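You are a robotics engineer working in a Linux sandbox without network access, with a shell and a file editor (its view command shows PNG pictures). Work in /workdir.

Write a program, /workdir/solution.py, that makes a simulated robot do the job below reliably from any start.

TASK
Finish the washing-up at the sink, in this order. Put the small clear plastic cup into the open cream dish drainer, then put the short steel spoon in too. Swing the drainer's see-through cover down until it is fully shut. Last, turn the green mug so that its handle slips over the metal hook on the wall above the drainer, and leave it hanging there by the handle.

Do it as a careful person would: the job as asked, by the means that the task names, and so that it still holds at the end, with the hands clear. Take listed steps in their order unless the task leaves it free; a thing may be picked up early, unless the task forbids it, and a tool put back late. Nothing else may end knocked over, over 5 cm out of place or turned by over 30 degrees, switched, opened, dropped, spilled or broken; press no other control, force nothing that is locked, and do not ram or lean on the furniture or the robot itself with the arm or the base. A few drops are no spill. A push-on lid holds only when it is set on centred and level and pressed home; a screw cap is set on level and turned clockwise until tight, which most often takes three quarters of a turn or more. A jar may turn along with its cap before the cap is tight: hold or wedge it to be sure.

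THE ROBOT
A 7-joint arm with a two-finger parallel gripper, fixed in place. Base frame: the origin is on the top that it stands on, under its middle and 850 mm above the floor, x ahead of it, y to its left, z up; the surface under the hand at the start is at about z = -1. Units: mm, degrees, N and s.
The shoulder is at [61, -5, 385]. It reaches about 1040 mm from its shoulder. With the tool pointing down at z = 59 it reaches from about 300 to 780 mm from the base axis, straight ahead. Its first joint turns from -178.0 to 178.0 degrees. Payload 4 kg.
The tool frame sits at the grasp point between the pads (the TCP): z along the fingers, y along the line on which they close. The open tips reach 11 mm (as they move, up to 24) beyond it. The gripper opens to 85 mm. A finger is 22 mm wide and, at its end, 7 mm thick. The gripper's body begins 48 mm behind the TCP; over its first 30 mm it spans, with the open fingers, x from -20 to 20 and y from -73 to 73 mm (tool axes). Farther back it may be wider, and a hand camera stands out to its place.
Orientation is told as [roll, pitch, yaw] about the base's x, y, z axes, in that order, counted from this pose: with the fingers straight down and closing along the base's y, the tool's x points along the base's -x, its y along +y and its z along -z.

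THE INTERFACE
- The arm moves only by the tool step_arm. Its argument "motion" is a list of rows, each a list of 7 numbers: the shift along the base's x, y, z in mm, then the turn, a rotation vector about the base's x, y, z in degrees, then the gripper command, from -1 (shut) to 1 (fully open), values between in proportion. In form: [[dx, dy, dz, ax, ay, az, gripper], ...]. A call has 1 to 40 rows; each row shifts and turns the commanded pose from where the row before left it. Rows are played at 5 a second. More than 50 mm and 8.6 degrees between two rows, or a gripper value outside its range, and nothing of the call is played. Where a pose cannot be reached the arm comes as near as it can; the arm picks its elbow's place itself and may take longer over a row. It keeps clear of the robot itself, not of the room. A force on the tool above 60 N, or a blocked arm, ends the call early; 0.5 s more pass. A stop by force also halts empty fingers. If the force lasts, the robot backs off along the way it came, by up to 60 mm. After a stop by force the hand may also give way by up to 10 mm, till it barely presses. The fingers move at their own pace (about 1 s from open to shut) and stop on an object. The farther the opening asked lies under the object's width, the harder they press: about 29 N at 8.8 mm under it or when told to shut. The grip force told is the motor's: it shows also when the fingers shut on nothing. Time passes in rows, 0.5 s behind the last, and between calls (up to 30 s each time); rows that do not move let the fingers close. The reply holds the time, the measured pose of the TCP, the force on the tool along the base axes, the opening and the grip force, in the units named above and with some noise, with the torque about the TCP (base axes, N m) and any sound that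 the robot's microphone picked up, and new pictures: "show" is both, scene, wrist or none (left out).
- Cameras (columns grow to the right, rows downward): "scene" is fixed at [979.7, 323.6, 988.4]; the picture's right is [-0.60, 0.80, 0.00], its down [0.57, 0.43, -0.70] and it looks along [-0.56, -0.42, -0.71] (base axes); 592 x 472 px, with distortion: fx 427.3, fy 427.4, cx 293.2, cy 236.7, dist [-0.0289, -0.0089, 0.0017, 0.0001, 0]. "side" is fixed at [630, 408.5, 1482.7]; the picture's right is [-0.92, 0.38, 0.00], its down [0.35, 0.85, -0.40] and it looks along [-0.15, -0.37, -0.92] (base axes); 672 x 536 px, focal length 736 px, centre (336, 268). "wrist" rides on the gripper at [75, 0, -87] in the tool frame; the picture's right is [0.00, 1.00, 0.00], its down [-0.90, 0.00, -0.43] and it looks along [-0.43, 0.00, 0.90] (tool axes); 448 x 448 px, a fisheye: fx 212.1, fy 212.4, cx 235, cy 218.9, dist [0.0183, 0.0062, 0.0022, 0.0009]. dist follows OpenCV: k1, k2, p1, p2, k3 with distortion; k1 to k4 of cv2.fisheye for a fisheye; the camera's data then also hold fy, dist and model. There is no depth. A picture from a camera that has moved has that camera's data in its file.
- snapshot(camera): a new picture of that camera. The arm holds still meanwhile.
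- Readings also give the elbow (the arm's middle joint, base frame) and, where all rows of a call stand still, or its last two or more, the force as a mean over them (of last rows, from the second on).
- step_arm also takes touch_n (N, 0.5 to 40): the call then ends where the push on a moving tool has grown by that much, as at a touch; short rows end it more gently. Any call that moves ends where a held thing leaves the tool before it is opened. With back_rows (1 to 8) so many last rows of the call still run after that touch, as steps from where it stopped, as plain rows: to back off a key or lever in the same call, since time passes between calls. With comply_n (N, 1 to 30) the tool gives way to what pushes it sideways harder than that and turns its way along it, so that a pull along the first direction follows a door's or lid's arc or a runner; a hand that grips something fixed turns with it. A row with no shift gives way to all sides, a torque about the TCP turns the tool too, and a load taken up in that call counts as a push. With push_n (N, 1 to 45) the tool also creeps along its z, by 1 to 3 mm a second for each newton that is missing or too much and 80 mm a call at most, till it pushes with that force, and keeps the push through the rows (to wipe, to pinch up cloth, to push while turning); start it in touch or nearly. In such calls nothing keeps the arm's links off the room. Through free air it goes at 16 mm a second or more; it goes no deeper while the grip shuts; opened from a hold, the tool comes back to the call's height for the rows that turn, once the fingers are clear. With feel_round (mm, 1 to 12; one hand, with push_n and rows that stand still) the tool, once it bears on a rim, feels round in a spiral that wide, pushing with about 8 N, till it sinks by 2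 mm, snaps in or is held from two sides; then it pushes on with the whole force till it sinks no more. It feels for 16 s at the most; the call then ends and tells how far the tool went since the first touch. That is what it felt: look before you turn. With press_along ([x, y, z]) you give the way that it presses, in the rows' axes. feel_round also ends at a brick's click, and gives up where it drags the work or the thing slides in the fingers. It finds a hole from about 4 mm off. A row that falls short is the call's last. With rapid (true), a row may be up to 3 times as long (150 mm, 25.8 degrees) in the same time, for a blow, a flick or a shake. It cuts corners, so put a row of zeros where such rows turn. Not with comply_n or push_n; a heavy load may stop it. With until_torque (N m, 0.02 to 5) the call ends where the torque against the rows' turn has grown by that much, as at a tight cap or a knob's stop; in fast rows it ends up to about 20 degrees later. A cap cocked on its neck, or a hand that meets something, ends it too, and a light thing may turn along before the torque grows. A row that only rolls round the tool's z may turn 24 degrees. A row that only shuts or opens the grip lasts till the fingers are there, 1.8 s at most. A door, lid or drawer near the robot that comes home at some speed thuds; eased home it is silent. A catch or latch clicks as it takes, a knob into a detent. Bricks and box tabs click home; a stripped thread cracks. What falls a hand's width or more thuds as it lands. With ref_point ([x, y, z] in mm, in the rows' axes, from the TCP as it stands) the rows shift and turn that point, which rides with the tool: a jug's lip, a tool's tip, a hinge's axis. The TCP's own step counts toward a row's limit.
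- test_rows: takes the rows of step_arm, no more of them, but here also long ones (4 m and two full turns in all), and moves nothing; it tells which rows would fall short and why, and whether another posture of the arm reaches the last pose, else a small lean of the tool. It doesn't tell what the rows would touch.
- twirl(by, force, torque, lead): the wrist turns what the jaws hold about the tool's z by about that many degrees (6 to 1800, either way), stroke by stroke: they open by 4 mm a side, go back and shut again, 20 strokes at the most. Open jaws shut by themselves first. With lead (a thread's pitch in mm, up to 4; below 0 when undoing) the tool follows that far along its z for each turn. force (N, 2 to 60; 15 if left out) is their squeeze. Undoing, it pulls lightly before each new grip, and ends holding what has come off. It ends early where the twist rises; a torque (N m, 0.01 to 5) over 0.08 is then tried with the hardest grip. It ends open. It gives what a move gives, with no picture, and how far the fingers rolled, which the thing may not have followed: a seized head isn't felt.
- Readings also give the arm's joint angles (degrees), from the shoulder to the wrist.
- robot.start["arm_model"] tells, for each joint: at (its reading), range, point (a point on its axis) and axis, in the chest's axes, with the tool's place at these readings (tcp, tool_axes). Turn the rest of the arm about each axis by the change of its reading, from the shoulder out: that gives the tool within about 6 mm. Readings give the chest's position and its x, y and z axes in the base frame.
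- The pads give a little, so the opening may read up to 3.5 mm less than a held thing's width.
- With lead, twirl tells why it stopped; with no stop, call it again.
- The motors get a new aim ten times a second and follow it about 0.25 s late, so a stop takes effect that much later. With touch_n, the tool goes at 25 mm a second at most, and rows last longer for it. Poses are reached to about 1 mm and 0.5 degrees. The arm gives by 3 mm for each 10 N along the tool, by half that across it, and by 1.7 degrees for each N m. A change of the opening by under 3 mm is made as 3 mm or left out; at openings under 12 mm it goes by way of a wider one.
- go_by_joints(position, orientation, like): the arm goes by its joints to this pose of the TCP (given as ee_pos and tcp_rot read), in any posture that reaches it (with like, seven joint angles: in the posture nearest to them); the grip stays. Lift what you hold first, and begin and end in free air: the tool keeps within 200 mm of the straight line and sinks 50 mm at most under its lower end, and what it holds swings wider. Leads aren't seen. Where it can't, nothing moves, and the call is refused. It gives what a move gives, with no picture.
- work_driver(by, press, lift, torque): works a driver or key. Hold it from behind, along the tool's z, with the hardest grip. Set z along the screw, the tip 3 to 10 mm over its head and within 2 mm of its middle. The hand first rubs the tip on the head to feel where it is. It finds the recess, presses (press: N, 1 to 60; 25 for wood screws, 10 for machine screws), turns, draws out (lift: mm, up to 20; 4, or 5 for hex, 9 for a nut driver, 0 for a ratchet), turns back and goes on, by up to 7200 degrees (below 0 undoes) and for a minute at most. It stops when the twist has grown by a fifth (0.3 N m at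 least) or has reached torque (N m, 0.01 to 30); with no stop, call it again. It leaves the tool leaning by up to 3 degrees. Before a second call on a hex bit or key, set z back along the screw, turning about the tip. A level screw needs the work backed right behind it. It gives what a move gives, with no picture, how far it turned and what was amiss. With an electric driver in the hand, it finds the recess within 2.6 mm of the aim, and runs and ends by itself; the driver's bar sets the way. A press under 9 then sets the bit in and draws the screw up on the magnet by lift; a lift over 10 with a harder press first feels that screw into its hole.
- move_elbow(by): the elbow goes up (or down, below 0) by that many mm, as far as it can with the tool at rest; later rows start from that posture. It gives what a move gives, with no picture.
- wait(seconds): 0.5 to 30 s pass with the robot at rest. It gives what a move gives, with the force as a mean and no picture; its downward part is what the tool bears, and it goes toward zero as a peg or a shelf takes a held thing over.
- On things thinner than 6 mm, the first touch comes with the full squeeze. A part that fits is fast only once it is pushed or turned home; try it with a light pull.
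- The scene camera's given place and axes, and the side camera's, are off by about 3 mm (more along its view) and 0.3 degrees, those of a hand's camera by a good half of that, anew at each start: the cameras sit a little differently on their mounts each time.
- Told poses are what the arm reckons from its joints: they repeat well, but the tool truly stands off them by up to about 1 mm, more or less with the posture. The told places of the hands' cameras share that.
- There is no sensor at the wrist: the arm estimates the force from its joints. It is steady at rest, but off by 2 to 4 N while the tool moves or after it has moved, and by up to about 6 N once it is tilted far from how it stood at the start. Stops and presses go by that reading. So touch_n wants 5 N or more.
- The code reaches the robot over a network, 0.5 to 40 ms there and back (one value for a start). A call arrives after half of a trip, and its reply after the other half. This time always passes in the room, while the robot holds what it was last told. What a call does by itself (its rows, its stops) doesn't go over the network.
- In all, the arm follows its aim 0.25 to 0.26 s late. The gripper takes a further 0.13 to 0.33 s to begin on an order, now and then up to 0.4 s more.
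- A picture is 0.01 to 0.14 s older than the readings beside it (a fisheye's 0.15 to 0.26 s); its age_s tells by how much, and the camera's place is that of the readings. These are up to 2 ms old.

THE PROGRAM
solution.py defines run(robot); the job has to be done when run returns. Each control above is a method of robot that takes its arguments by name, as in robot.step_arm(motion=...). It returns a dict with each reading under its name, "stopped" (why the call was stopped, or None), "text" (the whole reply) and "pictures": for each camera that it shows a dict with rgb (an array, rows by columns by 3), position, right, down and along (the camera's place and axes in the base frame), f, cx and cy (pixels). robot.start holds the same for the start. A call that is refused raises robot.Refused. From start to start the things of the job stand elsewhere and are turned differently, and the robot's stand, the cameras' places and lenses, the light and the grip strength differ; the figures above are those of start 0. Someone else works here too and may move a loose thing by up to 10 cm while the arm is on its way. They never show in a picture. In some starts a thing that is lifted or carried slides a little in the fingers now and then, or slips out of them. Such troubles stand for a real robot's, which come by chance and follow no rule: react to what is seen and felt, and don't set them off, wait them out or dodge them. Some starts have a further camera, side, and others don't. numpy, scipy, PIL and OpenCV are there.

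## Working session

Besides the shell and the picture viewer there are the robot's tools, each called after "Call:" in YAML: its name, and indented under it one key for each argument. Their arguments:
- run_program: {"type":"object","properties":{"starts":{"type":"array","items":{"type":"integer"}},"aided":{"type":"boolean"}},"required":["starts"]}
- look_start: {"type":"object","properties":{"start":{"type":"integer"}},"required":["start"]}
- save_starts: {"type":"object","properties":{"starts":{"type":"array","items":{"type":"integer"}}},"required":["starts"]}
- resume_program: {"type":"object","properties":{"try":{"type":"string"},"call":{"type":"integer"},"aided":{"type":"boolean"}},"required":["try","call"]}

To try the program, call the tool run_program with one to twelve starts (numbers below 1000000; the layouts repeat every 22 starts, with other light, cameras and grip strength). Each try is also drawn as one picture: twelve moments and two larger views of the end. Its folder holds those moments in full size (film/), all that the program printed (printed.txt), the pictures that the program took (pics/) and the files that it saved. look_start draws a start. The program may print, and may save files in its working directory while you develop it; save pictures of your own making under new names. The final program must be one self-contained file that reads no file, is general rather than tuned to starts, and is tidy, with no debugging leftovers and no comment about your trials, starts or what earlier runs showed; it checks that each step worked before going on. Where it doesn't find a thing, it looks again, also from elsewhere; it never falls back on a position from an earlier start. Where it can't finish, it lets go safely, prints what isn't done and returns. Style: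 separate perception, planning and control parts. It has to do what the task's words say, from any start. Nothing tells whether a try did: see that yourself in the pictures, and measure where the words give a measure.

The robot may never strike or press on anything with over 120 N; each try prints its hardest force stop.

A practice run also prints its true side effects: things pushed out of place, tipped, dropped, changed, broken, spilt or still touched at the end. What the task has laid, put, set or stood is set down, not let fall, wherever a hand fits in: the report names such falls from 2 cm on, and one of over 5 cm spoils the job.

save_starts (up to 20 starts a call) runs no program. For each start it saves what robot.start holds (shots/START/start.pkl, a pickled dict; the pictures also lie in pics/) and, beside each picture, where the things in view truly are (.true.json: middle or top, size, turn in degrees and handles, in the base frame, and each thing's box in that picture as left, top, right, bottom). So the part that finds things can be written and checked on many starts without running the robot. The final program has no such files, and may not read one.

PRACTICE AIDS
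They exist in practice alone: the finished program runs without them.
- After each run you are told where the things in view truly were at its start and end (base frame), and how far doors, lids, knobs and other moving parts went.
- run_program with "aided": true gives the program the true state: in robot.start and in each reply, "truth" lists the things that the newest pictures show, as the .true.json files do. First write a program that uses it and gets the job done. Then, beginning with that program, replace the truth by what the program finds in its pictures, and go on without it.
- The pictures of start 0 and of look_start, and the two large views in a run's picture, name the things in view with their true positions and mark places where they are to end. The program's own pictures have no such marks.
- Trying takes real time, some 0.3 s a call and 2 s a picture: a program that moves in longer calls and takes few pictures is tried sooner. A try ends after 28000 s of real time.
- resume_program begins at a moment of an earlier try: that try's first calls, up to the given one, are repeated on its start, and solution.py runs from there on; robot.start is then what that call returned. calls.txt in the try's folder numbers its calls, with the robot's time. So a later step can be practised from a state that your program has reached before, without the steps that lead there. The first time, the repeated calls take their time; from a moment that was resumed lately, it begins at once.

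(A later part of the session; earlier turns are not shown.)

```bash
cd /workdir && cat src/3_planning.py
```

```text
# ======================================================================================
# Planning
# ======================================================================================

class ArmModel:
    """Kinematics of the arm for whole batches of joint angles, and its outline as balls."""

    # (from joint, to joint, part of the way, radius) and (joint, offset along its axis, radius)
    LINK_BALLS = [(1, 3, .2, 58), (1, 3, .35, 50), (1, 3, .5, 48), (1, 3, .65, 50), (1, 3, .82, 58),
                  (3, 5, .2, 56), (3, 5, .35, 46), (3, 5, .5, 41), (3, 5, .65, 40), (3, 5, .82, 48),
                  (5, 6, .3, 48), (5, 6, .55, 40), (5, 6, .8, 40)]
    JOINT_BALLS = [(3, -28, 54), (3, 28, 54), (5, -22, 44), (5, 22, 44)]

    def __init__(self, start):
        model = start["arm_model"]
        chest = shift(start["chest position"])
        chest[:3, :3] = np.transpose(start["chest axes"])
        self.at = np.array(model["at"])
        self.low, self.high = np.transpose(model["range"])
        self.points = apply(chest, model["point"])
        self.axes = unit(np.array(model["axis"]) @ chest[:3, :3].T)
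        x, _, z = np.array(model["tool_axes"])
        self.home = chest @ frame(model["tcp"], z, x)

    def forward(self, joints):
        """Tool poses, joint points and joint axes for joints of shape (n, 7)."""
        count = len(joints)
        spins = np.radians(joints - self.at)[..., None] * self.axes
        turns = Rotation.from_rotvec(spins.reshape(-1, 3)).as_matrix().reshape(count, 7, 3, 3)
        motion = np.tile(np.eye(4), (count, 1, 1))
        points, axes = np.empty((2, count, 7, 3))
        for i in range(7):
            points[:, i] = motion[:, :3, :3] @ self.points[i] + motion[:, :3, 3]
            axes[:, i] = motion[:, :3, :3] @ self.axes[i]
            motion[:, :3, :3] = motion[:, :3, :3] @ turns[:, i]
            motion[:, :3, 3] = points[:, i] - motion[:, :3, :3] @ self.points[i]
        return motion @ self.home, points, axes

    def solve(self, joints, goal, rounds):
        """Least-motion steps towards the goal, as the robot takes them; gives joints and misses."""
        for done in range(rounds + 1):
            tools, points, axes = self.forward(joints)
            spin = Rotation.from_matrix(goal[:3, :3] @ tools[:, :3, :3].transpose(0, 2, 1)).as_rotvec()
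            error = np.hstack([(goal[:3, 3] - tools[:, :3, 3]) / 1000, 0.3 * spin])
            miss = 1000 * np.abs(error).max(1)
            if done == rounds or miss.max() < 0.2:
                return joints, miss
            effect = np.concatenate([np.cross(axes, tools[:, None, :3, 3] - points) / 1000, 0.3 * axes], 2)
            damped = effect.transpose(0, 2, 1) @ effect + 1e-4 * np.eye(6)
            step = (effect @ np.linalg.solve(damped, error[..., None]))[..., 0]
            step *= np.minimum(1, 0.5 / (np.abs(step).max(1, keepdims=True) + 1e-9))
            joints = np.clip(joints + np.degrees(step), self.low, self.high)

    def track(self, joints, poses):
        """Joint paths (n, poses, 7) that follow the poses from these joints, and their worst misses."""
        path, worst = [], np.zeros(len(joints))
        for pose in poses:
            joints, miss = self.solve(joints, pose, 3)
            path.append(joints)
            worst = np.maximum(worst, miss)
        return np.stack(path, 1), worst

    def slack(self, joints):
        """Degrees left to the nearest joint limit; a stretched elbow counts as one."""
        low = self.low + 10 * (np.arange(7) == 3)
        return np.minimum(joints - low, self.high - joints).min(-1)

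    def balls(self, joints, hand):
        """Centres (n, balls, 3) and radii of the arm's balls, followed by those of the hand."""
        tools, points, axes = self.forward(joints)
        centres = [points[:, a] + part * (points[:, b] - points[:, a]) for a, b, part, _ in self.LINK_BALLS]
        centres += [points[:, joint] + offset * axes[:, joint] for joint, offset, _ in self.JOINT_BALLS]
        carried = hand[:, :3] @ tools[:, :3, :3].transpose(0, 2, 1) + tools[:, None, :3, 3]
        radii = [ball[-1] for ball in self.LINK_BALLS + self.JOINT_BALLS]
        return np.concatenate([np.stack(centres, 1), carried], 1), np.r_[radii, hand[:, 3]]


def hand_balls(opening, fingers=True, load=()):
    """The hand as balls (x, y, z, radius) in the tool frame, with those of what it carries."""
    balls = [(0, 0, -135, 40), (0, 0, -105, 40), (-40, 0, -100, 25), (82, 0, -98, 21), (55, 0, -115, 14),
             (58, 0, -155, 22), (0, 0, -66, 22)]
    for side in (-1, 1):
        balls += [(58, 30 * side, -155, 22), (0, (42 + opening / 9) * side, -70, 22),
                  (0, (opening / 2 + 13) * side, -34 - (FULL_OPENING - opening) / 12, 20)]
        if fingers:
            tip = FINGER_REACH - 13 * (opening / FULL_OPENING) ** 2
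            balls += [(0, (opening / 2 + 3) * side, tip - depth, 11) for depth in (8, 28)]
    return np.array(balls + list(load), float)


def box(pose, low, high):
    """A box as (pose of its middle, half sizes)."""
    low, high = np.array(low, float), np.array(high, float)
    return pose @ shift((low + high) / 2), (high - low) / 2


def panels(pose, profile, half_width):
    """Thin boxes along a (y, z) profile that is drawn out along x."""
    boxes = []
    for a, b in zip(profile, profile[1:]):
        run = np.array([0.0, b[0] - a[0], b[1] - a[1]])
        boxes.append(box(pose @ frame((0, *a), run, X), (-half_width, -3, 0), (half_width, 3, np.linalg.norm(run))))
    return boxes


def drainer_boxes(drainer):
    """The tub with its ribs and fixed hood."""
    half, back, front, _ = TUB_RIM
    boxes = [box(drainer, (-half + 20, back + 20, 0), (half - 20, front - 20, TUB_FLOOR_Z)),
             box(drainer, (-5, -100, 0), (140, 155, 55))]
    boxes += panels(drainer, [(front - 35, 0), (front - 20, TUB_RIM_Z)], half - 25)
    boxes += [box(drainer, (-half + 15, front - 18, TUB_RIM_Z - 14), (half - 15, front + 2, TUB_RIM_Z + 2)),
              box(drainer, (-half, back, 0), (half, back + 35, 210))]
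    boxes += panels(drainer, [(back + 10, 200), (-100, 270), (0, 279)], 190)
    for side in (np.eye(4), np.diag([-1.0, 1, 1, 1])):
        boxes += [box(drainer @ side, (half - 32, back, 0), (half - 16, front - 25, TUB_RIM_Z)),
                  box(drainer @ side, (half - 18, back, TUB_RIM_Z - 14), (half + 2, front - 15, TUB_RIM_Z + 2)),
                  box(drainer @ side, (182, back + 10, TUB_RIM_Z), (191, 3, 275))]
    return boxes


def cover_boxes(drainer, angle):
    cover = drainer @ cover_pose(angle)
    boxes = panels(cover, COVER_PROFILE, 192) + [box(cover, TAB - np.divide(TAB_SIZE, 2), TAB + np.divide(TAB_SIZE, 2))]
    for x in (-192, 182):
        boxes += [box(cover, (x, 0, 128), (x + 10, 150, 270)), box(cover, (x, 150, 128), (x + 10, 210, 215))]
    return boxes


def kitchen_boxes(wall):
    """Counter, wall, hook and tap around a frame that lies on the counter under the hook's foot."""
    return [box(np.eye(4), (-2000, -2000, -100), (2000, 2000, COUNTER_Z)),
            box(wall, (-2000, -200, 0), (2000, 0, 2000)),
            box(wall, (-4, 0, 482), (4, 46, 520)),
            box(wall, (285, 12, 0), (345, 102, 262)),
            box(wall, (305, 72, 200), (365, 224, 268))]


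def stand_boxes():
    """The robot's own plate, first link and camera mast."""
    base = np.eye(4)
    return [box(base, (-95, -132, 0), (122, 215, 102)), box(base, (15, -45, 0), (105, 45, 300)),
            box(base, (-80, 145, 0), (-30, 195, 1000))]


class Space:
    """Boxes that the robot has to keep clear of."""

    def __init__(self, boxes):
        self.inverse = np.array([invert(pose) for pose, _ in boxes], np.float32)
        self.half = np.array([half for _, half in boxes], np.float32)

    def gaps(self, centres, radii):
        """Distance from each ball to the nearest box."""
        flat = np.ascontiguousarray(centres.reshape(-1, 3).T, np.float32)
        nearest = np.full(flat.shape[1], np.inf, np.float32)
        for inverse, half in zip(self.inverse, self.half):
            outside = np.abs(inverse[:3, :3] @ flat + inverse[:3, 3:]) - half[:, None]
            np.maximum(outside, 0, out=outside)
            np.minimum(nearest, np.einsum("ij,ij->j", outside, outside), out=nearest)
        return np.sqrt(nearest).reshape(centres.shape[:-1]) - radii


@dataclass
class Plan:
    """A stretch of tool poses, with the grip (the tool in the thing's frame) and the thing's goal."""

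    poses: list
    penalty: float = 0.0
    grip: np.ndarray = None
    goal: object = None
    score: float = 0.0
    joints: np.ndarray = None
    end: np.ndarray = None


class Planner:
    """Picks postures for stretches of tool motion, and finds joint paths between postures."""

    TRAVEL_WEIGHTS = np.array([1.0, 1.0, 0.7, 0.7, 0.45, 0.45, 0.25])
    TRAVEL_GAP = 35.0

    def __init__(self, model):
        self.model = model
        self.random = np.random.default_rng(0)

    def gaps(self, joints, space, hand):
        """Clearance of the arm and of the hand, for joints of any leading shape."""
        centres, radii = self.model.balls(joints.reshape(-1, 7), hand)
        gaps = space.gaps(centres, radii)
        shape = joints.shape[:-1]
        return gaps[:, :-len(hand)].min(1).reshape(shape), gaps[:, -len(hand):].min(1).reshape(shape)

    @classmethod
    def travel(cls, a, b):
        return np.linalg.norm((a - b) * cls.TRAVEL_WEIGHTS, axis=-1)

    def postures(self, pose, joints, count=80):
        """A spread of joint angles that put the tool at this pose."""
        seeds = self.random.uniform(self.model.low, self.model.high, (count, 7)) * [.6, .6, .7, .8, .9, .8, .9]
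        seeds[:count // 4] = joints + self.random.normal(0, 25, (count // 4, 7))
        seeds[0] = joints
        found, miss = self.model.solve(np.clip(seeds, self.model.low, self.model.high), pose, 30)
        return found[miss < 0.5]

    def rate(self, starts, poses, space, hand):
        """How well the tool can follow the poses from each posture (below 0 it cannot), and the last postures."""
        paths, miss = self.model.track(starts, subdivide(poses[:1] + poses, 25, 6))
        arm_gap, hand_gap = (gap.min(1) for gap in self.gaps(paths, space, hand))
        slack = self.model.slack(paths).min(1)
        wrist_bend = np.abs(paths[..., 5]).min(1)
        jump = np.abs(np.diff(paths, axis=1, prepend=paths[:, :1])).max((1, 2))
        score = (100 + np.minimum(arm_gap, 30) + np.minimum(arm_gap, 60) + 2 * np.minimum(hand_gap, 20)
                 + 2 * np.minimum(slack, 15) + 1.5 * np.minimum(wrist_bend, 30) - np.maximum(jump - 12, 0))
        fault = np.minimum.reduce([arm_gap - 15, hand_gap, slack - 2, wrist_bend - 10, 1.5 - miss, 30 - jump])
        return np.where(fault < 0, fault, score), paths[:, -1]

    def rank(self, plans, joints, space, hand, wanted=8, effort=0.15):
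        """Some of the best plans that the arm can follow, best first, each with its score and first posture."""
        hopes = []
        for plan in plans:
            poses = np.array(plan.poses)
            poses = np.concatenate([poses, (poses[1:] + poses[:-1]) / 2])
            centres = hand[:, :3] @ poses[:, :3, :3].transpose(0, 2, 1) + poses[:, None, :3, 3]
            gap = space.gaps(centres, hand[:, 3]).min()
            if gap > 0:
                hopes.append((2 * min(gap, 20) - plan.penalty + self.random.uniform(0, 1), plan))
        found = []
        for _, plan in sorted(hopes, key=lambda hope: -hope[0]):
            starts = self.postures(plan.poses[0], joints)
            if not len(starts):
                continue
            rating, ends = self.rate(starts, plan.poses, space, hand)
            if rating.max() > 0:
                score = np.where(rating > 0, rating - plan.penalty - effort * self.travel(starts, joints), -np.inf)
                found.append(replace(plan, score=score.max(), joints=starts[score.argmax()], end=ends[score.argmax()]))
            if len(found) == wanted:
                break
        return sorted(found, key=lambda plan: -plan.score)

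    def choose(self, plans, joints, space, hand, wanted=8, effort=0.15):
        found = self.rank(plans, joints, space, hand, wanted, effort)
        if not found:
            raise Impasse("no clear way for the arm was found")
        return found[0]

    def choose_with_sequel(self, plans, joints, space, hand, sequels, effort):
        """The plan that scores best together with the best of the plans that can follow it."""
        pairs = [(plan, sequel) for plan in self.rank(plans, joints, space, hand, 14)
                 for sequel in self.rank(sequels(plan), plan.end, space, hand, 2, effort)[:1]]
        if not pairs:
            raise Impasse("no clear way for the arm was found")
        return max(pairs, key=lambda pair: pair[0].score + pair[1].score)[0]

    def way_out(self, joints, pose, space, hand):
        """The pose, straight back along the tool, from which the arm can travel."""
        poses = [backed(pose, length) for length in range(0, 101, 20)]
        path = self.model.track(joints[None], poses)[0][0]
        return poses[np.minimum(np.minimum(*self.gaps(path, space, hand)), self.TRAVEL_GAP).argmax()]

    def route(self, start, goal, space, hand):
        """Joint waypoints from start to goal that keep clear (two trees grown until they meet)."""
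        ends = np.array([start, goal])
        end_gaps = np.minimum(*self.gaps(ends, space, hand))

        def free_part(a, b):
            """How much of each straight piece from a to b is clear."""
            count = int(np.clip(self.travel(a, b).max() / 1.5, 4, 90))
            parts = np.arange(1, count + 1) / count
            joints = a[:, None] + parts[:, None] * (b - a)[:, None]
            near_ends = end_gaps - 2 + 0.8 * self.travel(joints[..., None, :], ends)
            clear = np.minimum(*self.gaps(joints, space, hand)) >= np.minimum(self.TRAVEL_GAP, near_ends.min(-1))
            return np.cumprod(clear, 1).sum(1) / count

        if free_part(ends[:1], ends[1:])[0] == 1:
            return [start, goal]
        return self.shorten(self.connect(ends, free_part), free_part)

    def connect(self, ends, free_part):
        trees = [[[end]] for end in ends]
        for _ in range(60):
            for tree, end in zip(trees, ends):
                tips = np.array([branch[-1] for branch in tree])
                spread = self.random.uniform(3, 35, (40, 1)) / self.TRAVEL_WEIGHTS ** 0.5
                aims = tips[self.random.integers(len(tips), size=40)] + spread * self.random.normal(size=(40, 7))
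                aims = np.clip(aims, self.model.low + 4, self.model.high - 4)
                nearest = self.travel(aims[:, None], tips).argmin(1)
                for index, aim, part in zip(nearest, aims, free_part(tips[nearest], aims)):
                    if part > 0.3:
                        tree.append(tree[index] + [tips[index] + part * (aim - tips[index])])
            first, second = (self.random.integers(len(tree), size=40) for tree in trees)
            second[:15] = 0
            a, b = (np.array([tree[i][-1] for i in picks]) for tree, picks in zip(trees, (first, second)))
            joined = [trees[0][i] + trees[1][k][::-1] for i, k, part in zip(first, second, free_part(a, b)) if part == 1]
            if joined:
                return min(joined, key=self.length)
        raise Impasse("no clear path for the arm was found")

    def length(self, path):
        return self.travel(np.array(path[1:]), np.array(path[:-1])).sum() + 8 * len(path)

    def shorten(self, path, free_part):
        """Drops waypoints and draws the others in, as long as the path stays clear."""
        for _ in range(4):
            index = 1
            while index < len(path) - 1:
                before, here, after = path[index - 1:index + 2]
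                if free_part(before[None], after[None])[0] == 1:
                    del path[index]
                    continue
                line = before + self.random.uniform(0, 1, (16, 1)) * (after - before)
                tries = here + self.random.uniform(0, 1, (16, 7)) * self.random.uniform(0.2, 1, (16, 1)) * (line - here)
                befores, afters = np.tile(before, (16, 1)), np.tile(after, (16, 1))
                clear = np.minimum(free_part(befores, tries), free_part(tries, afters)) == 1
                path[index] = min([here, *tries[clear]], key=lambda via: self.length([before, via, after]))
                index += 1
        return path
```

```bash
cd /workdir && cat src/3b_plans.py src/4_control.py
```

```text
HOVER = {"cup": 75.0, "spoon": 100.0, "mug": 75.0}
BALLS = {"cup": [(0, 0, 24, 30), (0, 0, 58, 40)],
         "spoon": [(-55, 0, 4, 10), (-30, 0, 6, 10), (-5, 0, 8, 10), (30, 0, 8, 19), (52, 0, 8, 19)],
         "mug": [(0, 0, 22, 45), (0, 0, 56, 45), (60, 0, 28, 15), (60, 0, 57, 15)]}
BOUNDS = {"cup": ((-35, -35, 0), (35, 35, 82)), "mug": ((-35, -35, 0), (70, 35, 82))}


def obstacles(room, without=()):
    """The space that the room's things take up, but for the named ones."""
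    boxes = drainer_boxes(room.drainer) + kitchen_boxes(room.hook) + stand_boxes()
    if "cover" not in without:
        for angle in (0, COVER_OPEN) if room.cover_angle is None else (room.cover_angle,):
            boxes += cover_boxes(room.drainer, angle)
    boxes += [box(thing.pose, *BOUNDS[name]) for name, thing in room.things.items() if name in BOUNDS and name not in without]
    return Space(boxes)


def in_goal(spot):
    """Whether a spot in the drainer's frame lies well on the flat part of its floor."""
    return -150 < spot[0] < -30 and -5 < spot[1] < 165


def carried_balls(grip, balls):
    """Balls of a held thing, from its own frame into the tool's."""
    balls = np.array(balls, float)
    balls[:, :3] = apply(invert(grip), balls[:, :3])
    return balls.tolist()


def rim_grip(radius, height, azimuth, side, lean=0.0, tilt=0.0):
    """The tool pose, in a vessel's frame, that pinches its wall with one finger inside."""
    spot = np.array([radius, 0.0, height])
    return turn(Z, azimuth) @ turn(X, tilt, spot - 8 * Z) @ turn(Y, lean, spot) @ frame(spot, -Z, side * Y)


def view_pose(eye, target, up, pitch=20.0):
    """The tool pose that puts the camera at eye, with the target well above the fingers in its picture."""
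    return frame(eye, np.subtract(target, eye), up) @ turn(Y, -pitch) @ invert(CAMERA_IN_TOOL)


def views_from_above(drainer, spot, unlike=None):
    """Plans for looking down on a spot in the drainer's frame, if need be from an eye well away from another."""
    plans = []
    for offset in itertools.product((0, -90, 90), (0, 80, 150), (0, 80)):
        target, eye = apply(drainer, [(*spot[:2], COUNTER_Z), np.add((*spot[:2], 278), offset)])
        penalty = 0.4 * np.linalg.norm(offset) + (0 if unlike is None else max(0, 80 - np.linalg.norm((eye - unlike)[:2])))
        plans += [Plan([view_pose(eye, target, heading(yaw))], penalty) for yaw in range(0, 360, 45)]
    return plans


def views_from(pose, eye, target):
    """Plans for looking at a target from an eye, both given in this frame, with the hand rolled any way."""
    eye, target = apply(pose, [eye, target])
    level = frame(eye, target - eye, pose[:3, 0])
    return [Plan([view_pose(eye, target, (level @ turn(Z, roll))[:3, 0])]) for roll in range(0, 360, 45)]


def way_into_drainer(drainer, thing, grip, spot):
    """Poses of the tool that carry a thing from its place to above a spot in the drainer."""
    start = invert(drainer) @ thing.place
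    inside = in_tub(start[:3, 3])
    low = inside and (thing.name == "cup" or distance(start, spot)[0] < 20)
    height = start[2, 3] + 22 if low else TUB_RIM_Z + 26
    yaws = bearing(start[:3, 0]) + np.array([0.2, 0.85]) * wrap(bearing(spot[:3, 0]) - bearing(start[:3, 0]))
    round_front = [standing(start[0, 3], max(start[1, 3], 250), height, yaws[0]),
                   standing(spot[0, 3] + 20, max(spot[1, 3], 200), height, yaws[1])]
    stops = [raised(start, height - start[2, 3]), *([] if inside else round_front), raised(spot, height - spot[2, 3])]
    return [drainer @ stop @ thing.lie @ grip for stop in stops]


def stowing_plan(drainer, thing, grip, spot, penalty):
    """Going down on a thing and carrying it to above its spot."""
    pick = thing.pose @ grip
    poses = [backed(pick, HOVER[thing.name]), raised(pick, 14 * (thing.name == "spoon"))]
    return Plan(poses + way_into_drainer(drainer, thing, grip, spot), penalty, grip, spot)


def lowering_plans(drainer, thing, plan):
    """The way on from a stowing plan: down to just above the spot and back out."""
    low = drainer @ raised(plan.goal, 12) @ thing.lie @ plan.grip
    return [Plan([way_into_drainer(drainer, thing, plan.grip, plan.goal)[-1], low, backed(low, HOVER[thing.name])])]


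def cup_plans(room, cup):
    """Plans for taking an upright cup by its wall and standing it in the drainer."""
    plans = []
    own_yaw = bearing((invert(room.drainer) @ cup.place)[:3, 0])
    tilts = (0, -15, 15, -30, 30) if in_tub(room.spot(cup)) else (0, -15, 15)
    for yaw, side, tilt, final in itertools.product(range(0, 360, 30), (1, -1), tilts, (60, 90, 120)):
        grip = rim_grip(CUP_TOP_R - 1, CUP_HEIGHT - 5, yaw - own_yaw, side, 8, tilt)
        spot = standing(-108, 36, TUB_FLOOR_Z, own_yaw + final - yaw)
        if abs(wrap(yaw - final)) <= 150:
            plans.append(stowing_plan(room.drainer, cup, grip, spot, abs(tilt) * 2 + abs(wrap(yaw - final)) * 0.1))
    return plans


def fallen_cup_plans(room, cup):
    """Plans for taking a cup that has fallen over round its girth, and laying it in the drainer as it lies."""
    if cup.rest == "lying":
        grips = [(turn(Z, lean) @ turn(Y, tilt, 30 * Z) @ frame((-abs(lean) / 4, 0, 30), X, side * Z), abs(lean) + abs(tilt - 9))
                 for lean, tilt, side in itertools.product((0, -15, 15, -30, 30), (9, -11, 29, -26, 44), (1, -1))]
    else:
        grips = [(turn(Z, yaw) @ turn(Y, tilt, 25 * Z) @ frame(25 * Z, Z, X), abs(tilt))
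                 for yaw, tilt in itertools.product(range(0, 360, 30), (0, -20, 20))]
    own_yaw = bearing((invert(room.drainer) @ cup.place)[:3, 0])
    return [stowing_plan(room.drainer, cup, grip, standing(-88, 40, TUB_FLOOR_Z, own_yaw + spin), penalty + 0.2 * abs(spin))
            for (grip, penalty), spin in itertools.product(grips, (0, -45, 45, -90, 90, -135, 135))]


def spoon_plans(room, spoon):
    """Plans for taking the spoon by its neck and laying it beside the cup."""
    places = [(-88, 122, 25), (-88, 122, 0), (-75, 118, 35), (-52, 105, 80), (-122, 100, 90), (-52, 60, 90), (-88, 70, 0)]
    spots = [(standing(x, y, TUB_FLOOR_Z, yaw + flip), 5 * rank) for rank, (x, y, yaw) in enumerate(places) for flip in (0, 180)]
    around = obstacles(room, ["spoon"])
    balls = np.array(BALLS["spoon"])
    spots = [(spot, penalty) for spot, penalty in spots
             if around.gaps(apply(room.drainer @ raised(spot, 20), balls[:, :3]), balls[:, 3]).min() > 0]
    if in_goal(room.spot(spoon)):
        spots.append((invert(room.drainer) @ spoon.place, -30))
    tilts = (0, -20, 20, -35, 35) if in_tub(room.spot(spoon)) else (0, -20, 20)
    grips = [(turn(Y, tilt, (2, 0, 0)) @ frame((2, 0, FINGER_REACH), -Z, side * X), 2 * abs(tilt))
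             for side in (1, -1) for tilt in tilts]
    return [stowing_plan(room.drainer, spoon, grip, spot, first + second) for grip, first in grips for spot, second in spots]


def cover_arc(drainer, grip, angle):
    """Poses of the tool that lead the tab from this angle to just above its seat."""
    return [drainer @ cover_pose(a) @ grip for a in np.linspace(angle, 4, int(angle / 6) + 2)]


def cover_plans(drainer, angle):
    plans = []
    for skew, side in itertools.product((0, 15, 30, 45, -15), (1, -1)):
        grip = turn(Z, skew, TAB) @ frame(TAB + 21 * Y, -Y, side * X)
        arc = cover_arc(drainer, grip, angle)
        plans.append(Plan([backed(arc[0], 60)] + arc + [backed(arc[-1], 60)], abs(skew) * 0.3, grip))
    return plans


def pressing_plans(drainer, angle):
    """Plans for pressing the tab of a cover that stands ajar down with the shut fingers' tips."""
    tools = [turn(X, -tilt, TAB) @ frame(TAB + (FINGER_REACH + 2.5) * Z, -Z, side * X) for tilt in (20, 35) for side in (1, -1)]
    return [Plan([raised(drainer @ cover_pose(angle) @ tool, 25), raised(drainer @ tool, -3)]) for tool in tools]


def mug_plans(room, mug):
    """Plans for pinching the mug's rim anywhere but at the handle, and lifting it a little."""
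    plans = []
    for azimuth, side, tilt in itertools.product(range(60, 301, 15), (1, -1), (0, -10, 10, -20, 20, -30, 30)):
        grip = rim_grip(MUG_R - 2, MUG_HEIGHT - 6, azimuth, side, 0, tilt)
        penalty = 0.6 * abs(tilt) + 0.2 * max(azimuth - 195, 75 - azimuth, 0)
        pick = mug.pose @ grip
        plans.append(Plan([backed(pick, HOVER["mug"]), pick, raised(pick, 60)], penalty, grip))
    return plans


def mug_on_hook(hook, out, height, along, swing, skew, pitch):
    """The mug lying mouth towards the robot, with a point of its handle's outer bar at (out, height).

    At swing 0 the handle points at the wall, at swing 90 it points up.
    """
    attitude = turn(Z, -skew) @ turn(Y, pitch) @ turn(X, -swing) @ frame((0, 0, 0), -X, -Y)
    return hook @ shift(0, out, height) @ attitude @ shift(-67, 0, -along)


def hanging_plans(hook, grip):
    """Plans that bring the handle before the hook, over it and down on it, turn the mug down and draw back."""
    stages = [(85, 545, 45, 0), (27, 535, 45, 0), (27, 497, 45, 0)]
    stages += [(25, 495, 45 + swing / 10, swing) for swing in (15, 30, 45, 60)]
    plans = []
    for skew, pitch, penalty in ((20, 28, 0), (22, 35, 5), (25, 42, 12)):
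        poses = [mug_on_hook(hook, *stage, skew, pitch) @ grip for stage in stages]
        plans.append(Plan(poses + [backed(poses[-1], 70)], penalty, grip, (skew, pitch)))
    return plans


@dataclass
class Handling:
    """How a thing in a certain rest is taken: its plans, and the fingers' opening on the way to it."""

    plans: object
    opening: float


HANDLING = {("cup", "upright"): Handling(cup_plans, 36), ("cup", "lying"): Handling(fallen_cup_plans, 76),
            ("cup", "inverted"): Handling(fallen_cup_plans, 80), ("spoon", "upright"): Handling(spoon_plans, 27),
            **{("mug", rest): Handling(mug_plans, 34) for rest in KINDS["mug"].rests}}
# ======================================================================================
# Control
# ======================================================================================

TOOL_DOWN = np.diag([-1.0, 1.0, -1.0])


class Arm:
    """Turns poses and joint paths into calls of the robot, and keeps its latest readings."""

    def __init__(self, robot):
        self.robot = robot
        self.model = ArmModel(robot.start)
        self.reply = robot.start
        self.aim = self.pose
        self.asked_opening = FULL_OPENING

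    @property
    def pose(self):
        pose = shift(self.reply["ee_pos"])
        pose[:3, :3] = Rotation.from_euler("xyz", self.reply["tcp_rot"], degrees=True).as_matrix() @ TOOL_DOWN
        return pose

    @property
    def joints(self):
        return np.array(self.reply["joint angles"], float)

    @property
    def opening(self):
        return self.reply["gripper_width"]

    @property
    def balls(self):
        """The arm and the hand as rows of centres and radii."""
        hand = hand_balls(self.opening)
        balls = np.column_stack([part.squeeze() for part in self.model.balls(self.joints[None], hand)])
        balls[-len(hand):, :3] = apply(self.pose, hand[:, :3])
        return balls

    def play(self, poses, **options):
        """One row for each pose; gives the reason if the robot stopped early."""
        grip = 2 * self.asked_opening / FULL_OPENING - 1
        for first in range(0, len(poses), 40):
            batch = poses[first:first + 40]
            rows = [[*map(float, np.hstack(difference(a, b))), grip] for a, b in zip([self.aim] + batch, batch)]
            self.reply = self.robot.step_arm(motion=rows, **options)
            if self.reply["stopped"]:
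                self.aim = self.pose
                return self.reply["stopped"]
            self.aim = batch[-1]
        return None

    def move(self, poses, speed=150, turn_speed=35, **options):
        """Goes straight from pose to pose, setting off and arriving gently."""
        rows = subdivide([self.aim] + list(poses), speed / 5, turn_speed / 5)
        if len(rows) > 2 and "touch_n" not in options:
            halves = [subdivide([a, b], *(np.array(distance(a, b)) / 1.9 + 1e-6))
                      for a, b in ((self.aim, rows[0]), (rows[-2], rows[-1]))]
            rows = halves[0] + rows[1:-1] + halves[1]
        return self.play(rows, **options)

    def grip(self, opening):
        self.asked_opening = opening
        return self.play([self.aim])

    def hop(self, joints):
        """Goes by the joints to this posture, or to one next to it if the robot refuses."""
        for nearby in joints + np.outer([0, 0.04, 0.08, 0.15], self.joints - joints):
            pose = self.model.forward(nearby[None])[0][0]
            angles = Rotation.from_matrix(pose[:3, :3] @ TOOL_DOWN).as_euler("xyz", degrees=True)
            try:
                self.reply = self.robot.go_by_joints(position=pose[:3, 3].tolist(), orientation=angles.tolist(),
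                                                     like=nearby.tolist())
            except self.robot.Refused:
                continue
            self.aim = self.pose if self.reply["stopped"] else pose
            return self.reply["stopped"]
        return self.move(self.model.forward(np.linspace(self.joints, joints, 8)[1:])[0])

    def follow(self, route):
        """Goes along straight pieces between the joint waypoints."""
        for a, b in zip(route, route[1:]):
            for joints in np.linspace(a, b, int(np.ceil(Planner.travel(a, b) / 45)) + 1)[1:]:
                stop = self.hop(joints)
                if stop:
                    return stop
        return None

    def look(self, cameras=("wrist",)):
        """A view from each of these cameras, once the arm has been at rest for longer than their pictures lag."""
        self.reply = self.robot.wait(seconds=0.5)
        return [View(self.robot.snapshot(camera=camera)["pictures"][camera], self.balls) for camera in cameras]
```

```bash
cd /workdir && cat src/5_task.py
```

```text
# ======================================================================================
# The job
# ======================================================================================

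LOOKOUTS = [(130, 300), (260, 130), (-70, 60), (-80, 310), (-260, 120)]
HOOK_EYES = [(-130, 130, 560), (-10, 170, 540), (-100, 190, 610)]
THREADING_SHIFTS = [(0, 0, 0), (0, -5, 0), (0, 5, 0), (-8, 0, 0), (8, 0, 0)]
EMPTY_GRIP = 1.2
SHUT_ANGLE = 1.2


@dataclass
class Load:
    """What the hand holds: the thing as it lay, the plan it was taken by, and the posture above its old place."""

    thing: Thing
    plan: Plan
    lifted: np.ndarray = None


class Job:
    """Does the steps with the arm, by what the cameras show of the room."""

    def __init__(self, robot):
        self.arm = Arm(robot)
        self.planner = Planner(self.arm.model)
        self.room = Room()
        self.first_pictures = robot.start["pictures"]
        self.load = None

    # ---- Moving ----------------------------------------------------------------------

    def hand(self):
        carried = carried_balls(self.load.plan.grip, BALLS[self.load.thing.name]) if self.load else ()
        return hand_balls(self.arm.opening, load=carried)

    def check(self, stop=None):
        """Raises if the hand has lost its load, or if a move that should have run freely was stopped."""
        if self.load and self.arm.opening < EMPTY_GRIP:
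            thing, grip = self.load.thing, self.load.plan.grip
            below = shift(*(self.arm.pose @ invert(grip))[:2, 3], COUNTER_Z)
            self.room.things[thing.name], self.load = Thing(thing.name, "upright", below, 0.0), None
            raise Trouble(f"the {thing.name} slipped out of the fingers")
        if stop:
            raise Trouble(f"the arm {stop}")

    def go(self, joints):
        if Planner.travel(joints, self.arm.joints) > 3:
            self.check(self.arm.follow(self.planner.route(self.arm.joints, joints, obstacles(self.room), self.hand())))

    def set_down(self, depth):
        """Lowers the load till it is borne, by this depth at the most, and lets go of it."""
        self.arm.move([raised(self.arm.aim, -depth)], 15 if depth < 50 else 25, touch_n=5)
        self.check()
        thing, grip = self.load.thing, self.load.plan.grip
        self.arm.grip(HANDLING[thing.name, thing.rest].opening)
        self.room.things[thing.name] = replace(thing, place=self.arm.pose @ invert(thing.lie @ grip))
        self.load = None

    def free_hand(self):
        """Sets down whatever the hand holds, where it came from if possible, and draws back."""
        if self.load and self.load.lifted is not None:
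            with contextlib.suppress(Trouble):
                self.go(self.load.lifted)
        if self.load:
            with contextlib.suppress(Trouble):
                self.set_down(self.arm.aim[2, 3])
        if self.arm.asked_opening == 0:
            self.arm.grip(20)
        if self.room.hook is not None:
            self.arm.move([self.planner.way_out(self.arm.joints, self.arm.aim, obstacles(self.room), self.hand())], 60)

    def persist(self, step):
        """Tries a step till it works, freeing the hand after each mishap."""
        troubles = []
        while len(troubles) < 9 and sum(isinstance(trouble, Impasse) for trouble in troubles) < 2:
            try:
                return step()
            except Trouble as trouble:
                print("Mishap:", trouble)
                troubles.append(trouble)
                self.free_hand()
        raise troubles[-1]

    # ---- Looking ---------------------------------------------------------------------

    def look_from(self, plans):
        self.go(self.planner.choose(plans, self.arm.joints, obstacles(self.room), self.hand(), 5).joints)
        view, = self.arm.look()
        self.room.watch_drainer(view)
        return view

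    def get_bearings(self):
        """Finds the drainer, its open cover and the hook; looks again with the hand elsewhere if one is missing."""
        room = self.room
        views = [View(picture, self.arm.balls) for picture in self.first_pictures.values()]
        for side in (1, -1, -1, 1):
            room.take_overview(views)
            if room.hook is not None and room.cover_angle is not None:
                return
            self.arm.move([turn(Z, 10 * side) @ raised(self.arm.aim, 30)], 60, 15)
            views = self.arm.look(self.first_pictures)
        raise Impasse("the drainer with its open cover and the hook were not found")

    def locate(self, name):
        """Looks for a thing where it was last known to be, then all round the drainer."""
        room, spots = self.room, LOOKOUTS
        if name in room.things:
            last = room.spot(room.things[name])[:2]
            spots = [last] + sorted(LOOKOUTS, key=lambda spot: np.linalg.norm(spot - last))
        for spot in spots:
            with contextlib.suppress(Impasse):
                views = [self.look_from(views_from_above(room.drainer, spot))]
                thing = find_thing(views, room.drainer, name, ["upright"])
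                if not thing:
                    views.append(self.look_from(views_from_above(room.drainer, spot, views[0].eye)))
                    thing = find_thing(views, room.drainer, name, KINDS[name].rests, 0.85)
                if thing:
                    room.things[name] = thing
                    return thing
        raise Impasse(f"the {name} was not found")

    # ---- Cup and spoon ---------------------------------------------------------------

    def take(self, name, sequels, effort):
        """Finds a thing and grips it in a way that also suits the best of the plans that follow."""
        arm, room = self.arm, self.room
        thing = self.locate(name)
        handling = HANDLING[name, thing.rest]
        plan = self.planner.choose_with_sequel(handling.plans(room, thing), arm.joints, obstacles(room, [name]),
                                               hand_balls(handling.opening), lambda plan: sequels(thing, plan), effort)
        arm.grip(handling.opening)
        self.go(plan.joints)
        thing = track_thing(arm.look()[0], thing, 9)
        if not thing:
            raise Trouble(f"the {name} is no longer where it was seen")
        room.things[name] = thing
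        pick = thing.pose @ plan.grip
        self.check(arm.move([backed(pick, 45)], 80))
        if name == "spoon":
            self.check(arm.move([raised(pick, 10)], 25, touch_n=6))
            arm.move([raised(pick, -8)], 15, touch_n=5)
        else:
            self.check(arm.move([pick], 25, touch_n=6))
        arm.grip(0)
        if arm.opening < EMPTY_GRIP:
            raise Trouble(f"the fingers missed the {name}")
        self.load = Load(room.things.pop(name), plan)

    def lift(self, pose):
        self.check(self.arm.move([pose], 100))
        self.load.lifted = self.arm.joints

    def put_in(self, name):
        arm, room = self.arm, self.room
        self.take(name, lambda thing, plan: lowering_plans(room.drainer, thing, plan), 0.6)
        thing, plan = self.load.thing, self.load.plan
        way = way_into_drainer(room.drainer, thing, plan.grip, plan.goal)
        self.lift(way[0])
        self.check(arm.move(way[1:]))
        lowering = self.planner.choose(lowering_plans(room.drainer, thing, plan), arm.joints, obstacles(room),
                                       hand_balls(arm.opening), 1, 0.6)
        self.go(lowering.joints)
        self.check(arm.move(lowering.poses[:2], 100))
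        self.set_down(26)
        self.check(arm.move([backed(arm.aim, HOVER[name])], 100))
        placed = replace(thing, place=room.drainer @ plan.goal)
        room.things[name] = track_thing(arm.look()[0], placed, 21) or self.locate(name)
        if not in_goal(room.spot(room.things[name])):
            raise Trouble(f"the {name} did not stay where it was put")

    def stow(self, name):
        """Puts a thing into the drainer; one that lies in there but cannot be taken again is left as it is."""
        try:
            self.persist(lambda: self.put_in(name))
        except Trouble as trouble:
            if name not in self.room.things or not in_tub(self.room.spot(self.room.things[name])):
                raise
            print(f"The {name} went into the drainer, but may not have been set down properly: {trouble}")

    # ---- Cover -----------------------------------------------------------------------

    def swing_cover(self):
        """Leads the cover down by its tab, then lets the tab ride down between the loosened fingers."""
        arm, room = self.arm, self.room
        plan = self.planner.choose(cover_plans(room.drainer, room.cover_angle - 0.5), arm.joints,
                                   obstacles(room, ["cover"]), hand_balls(30, False), 10)
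        self.go(plan.joints)
        view, = arm.look()
        room.watch_drainer(view)
        angle, score = find_open_cover(view, room.drainer)
        if score > 0.42 and abs(angle - room.cover_angle) > 5:
            room.cover_angle = angle
            raise Trouble("the cover is no longer where it was seen")
        arc = cover_arc(room.drainer, plan.grip, room.cover_angle - 0.5)
        room.cover_angle = None
        try:
            self.check(arm.move(arc[:1], 25, touch_n=6))
            arm.grip(0)
            if arm.opening < EMPTY_GRIP:
                raise Trouble("the fingers missed the cover's tab")
            self.check(arm.move(arc[1:], 100, 25))
            arm.grip(16)
            seat = arm.aim[2, 3] - 21
            for _ in range(4):
                arm.move([raised(arm.aim, seat - arm.aim[2, 3])], 10, touch_n=5)
                if arm.pose[2, 3] < seat + 5:
                    break
                arm.move([raised(arm.pose, 2), shift(4 * room.drainer[:3, 1] + 2 * Z) @ arm.pose], 20)
            arm.move([raised(arm.pose, 2)], 20)
            room.cover_angle = 0.0
        finally:
            arm.grip(max(arm.asked_opening, 16))
            arm.move([backed(arm.aim, 60)], 60)

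    def press_cover(self):
        arm, room = self.arm, self.room
        arm.grip(0)
        plan = self.planner.choose(pressing_plans(room.drainer, room.cover_angle), arm.joints,
                                   obstacles(room, ["cover"]), hand_balls(0, False))
        self.go(plan.joints)
        arm.move(plan.poses[1:], 15, touch_n=12)
        self.check(arm.move(plan.poses[:1], 60))

    def shut_cover(self):
        arm, room = self.arm, self.room
        arm.grip(35)
        if room.cover_angle is None:
            room.take_overview(arm.look(self.first_pictures))
        if room.cover_angle is not None and room.cover_angle >= 20:
            self.look_from(views_from(room.drainer, (-30, 270, 420), (0, 40, 280)))
            self.swing_cover()
        elif room.cover_angle:
            self.press_cover()
        arm.grip(35)
        for eye in ((0, 240, 350), (-60, 270, 330)):
            view = self.look_from(views_from(room.drainer, eye, (0, 180, 130)))
            angle, score = find_low_cover(view, room.drainer)
            if score > 0.25 and angle <= SHUT_ANGLE:
                room.cover_angle = 0.0
                return
        room.cover_angle = angle if score > 0.25 else None
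        raise Trouble("the cover is not seen to be shut")

    # ---- Mug -------------------------------------------------------------------------

    def look_at_hook(self, eye):
        return self.look_from(views_from(self.room.hook, eye, (0, 20, 520)))

    def measure_hook(self, first_view):
        views = [first_view]
        for eye in HOOK_EYES[1:]:
            views.append(self.look_at_hook(eye))
            rough, _ = best_fit([refine_hook(views[-1:], self.room.hook), find_hook(views[-1], self.room.drainer)])
            hook, score = refine_hook(views, rough)
            if score > 0.33:
                self.room.hook = hook
                return
        raise Trouble("the hook is not seen from close by")

    def present_mug(self, hook):
        """Brings the mug before the hook, sees how it sits in the fingers, and gives the poses for hanging it."""
        arm = self.arm
        for effort in (0.2, 1.0):
            plan = self.planner.choose(hanging_plans(hook, self.load.plan.grip), arm.joints, obstacles(self.room),
                                       hand_balls(24), 3, effort)
            self.go(plan.joints)
            if effort < 1:
                grip = find_mug_grip(arm.look()[0], arm.pose, self.load.plan.grip)
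                self.load.plan = self.load.plan if grip is None else replace(self.load.plan, grip=grip)
        return plan.poses

    def thread(self, before, above, seated):
        """Lowers the handle over the hook's tip; tells whether a light pull finds it caught, else goes back."""
        arm = self.arm
        self.check(arm.move([before], 50))
        if not arm.move([above], 25, touch_n=6):
            arm.move([seated], 20, touch_n=6)
        self.check()
        if distance(arm.pose, seated)[0] < 10:
            seated = arm.aim
            caught = arm.move([shift(24 * self.room.hook[:3, 1]) @ seated], 12, touch_n=5)
            self.check()
            if caught:
                self.check(arm.move([seated], 25))
                return True
        arm.move([raised(arm.aim, above[2, 3] - arm.aim[2, 3])], 25, touch_n=10)
        self.check(arm.move([before], 50))
        return False

    def hang_mug(self):
        arm, room = self.arm, self.room
        view = self.look_at_hook(HOOK_EYES[0])
        if mug_hangs(view, room.hook):
            return
        self.measure_hook(view)
        self.take("mug", lambda thing, plan: hanging_plans(room.hook, plan.grip), 0.2)
        self.lift(raised(arm.aim, 60))
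        for offset in THREADING_SHIFTS:
            poses = self.present_mug(room.hook @ shift(offset))
            if self.thread(*poses[:3]):
                break
        else:
            raise Trouble("the mug's handle did not catch on the hook")
        arm.move(poses[3:-1], 40, 15, touch_n=10)
        arm.grip(28)
        room.things["mug"], self.load = Thing("mug", "upright", room.hook @ shift(0, 45, 400), 0.0), None
        self.check(arm.move([backed(arm.aim, 70)], 40))
        if not any(mug_hangs(self.look_at_hook(eye), room.hook) for eye in ((-110, 220, 520), (-40, 260, 500))):
            raise Trouble("the mug is not seen to hang on the hook")


def run(robot):
    job = Job(robot)
    steps = {"putting the cup into the drainer": lambda: job.stow("cup"),
             "putting the spoon into the drainer": lambda: job.stow("spoon"),
             "shutting the cover": lambda: job.persist(job.shut_cover),
             "hanging up the mug": lambda: job.persist(job.hang_mug)}
    try:
        job.get_bearings()
        for name, step in list(steps.items()):
            step()
            del steps[name]
    except Trouble as trouble:
        print(f"Stopped, as {trouble}. Not done: {', '.join(steps)}.")
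    else:
        print("Done: cup and spoon are in the drainer, its cover is shut and the mug hangs on the hook.")
```

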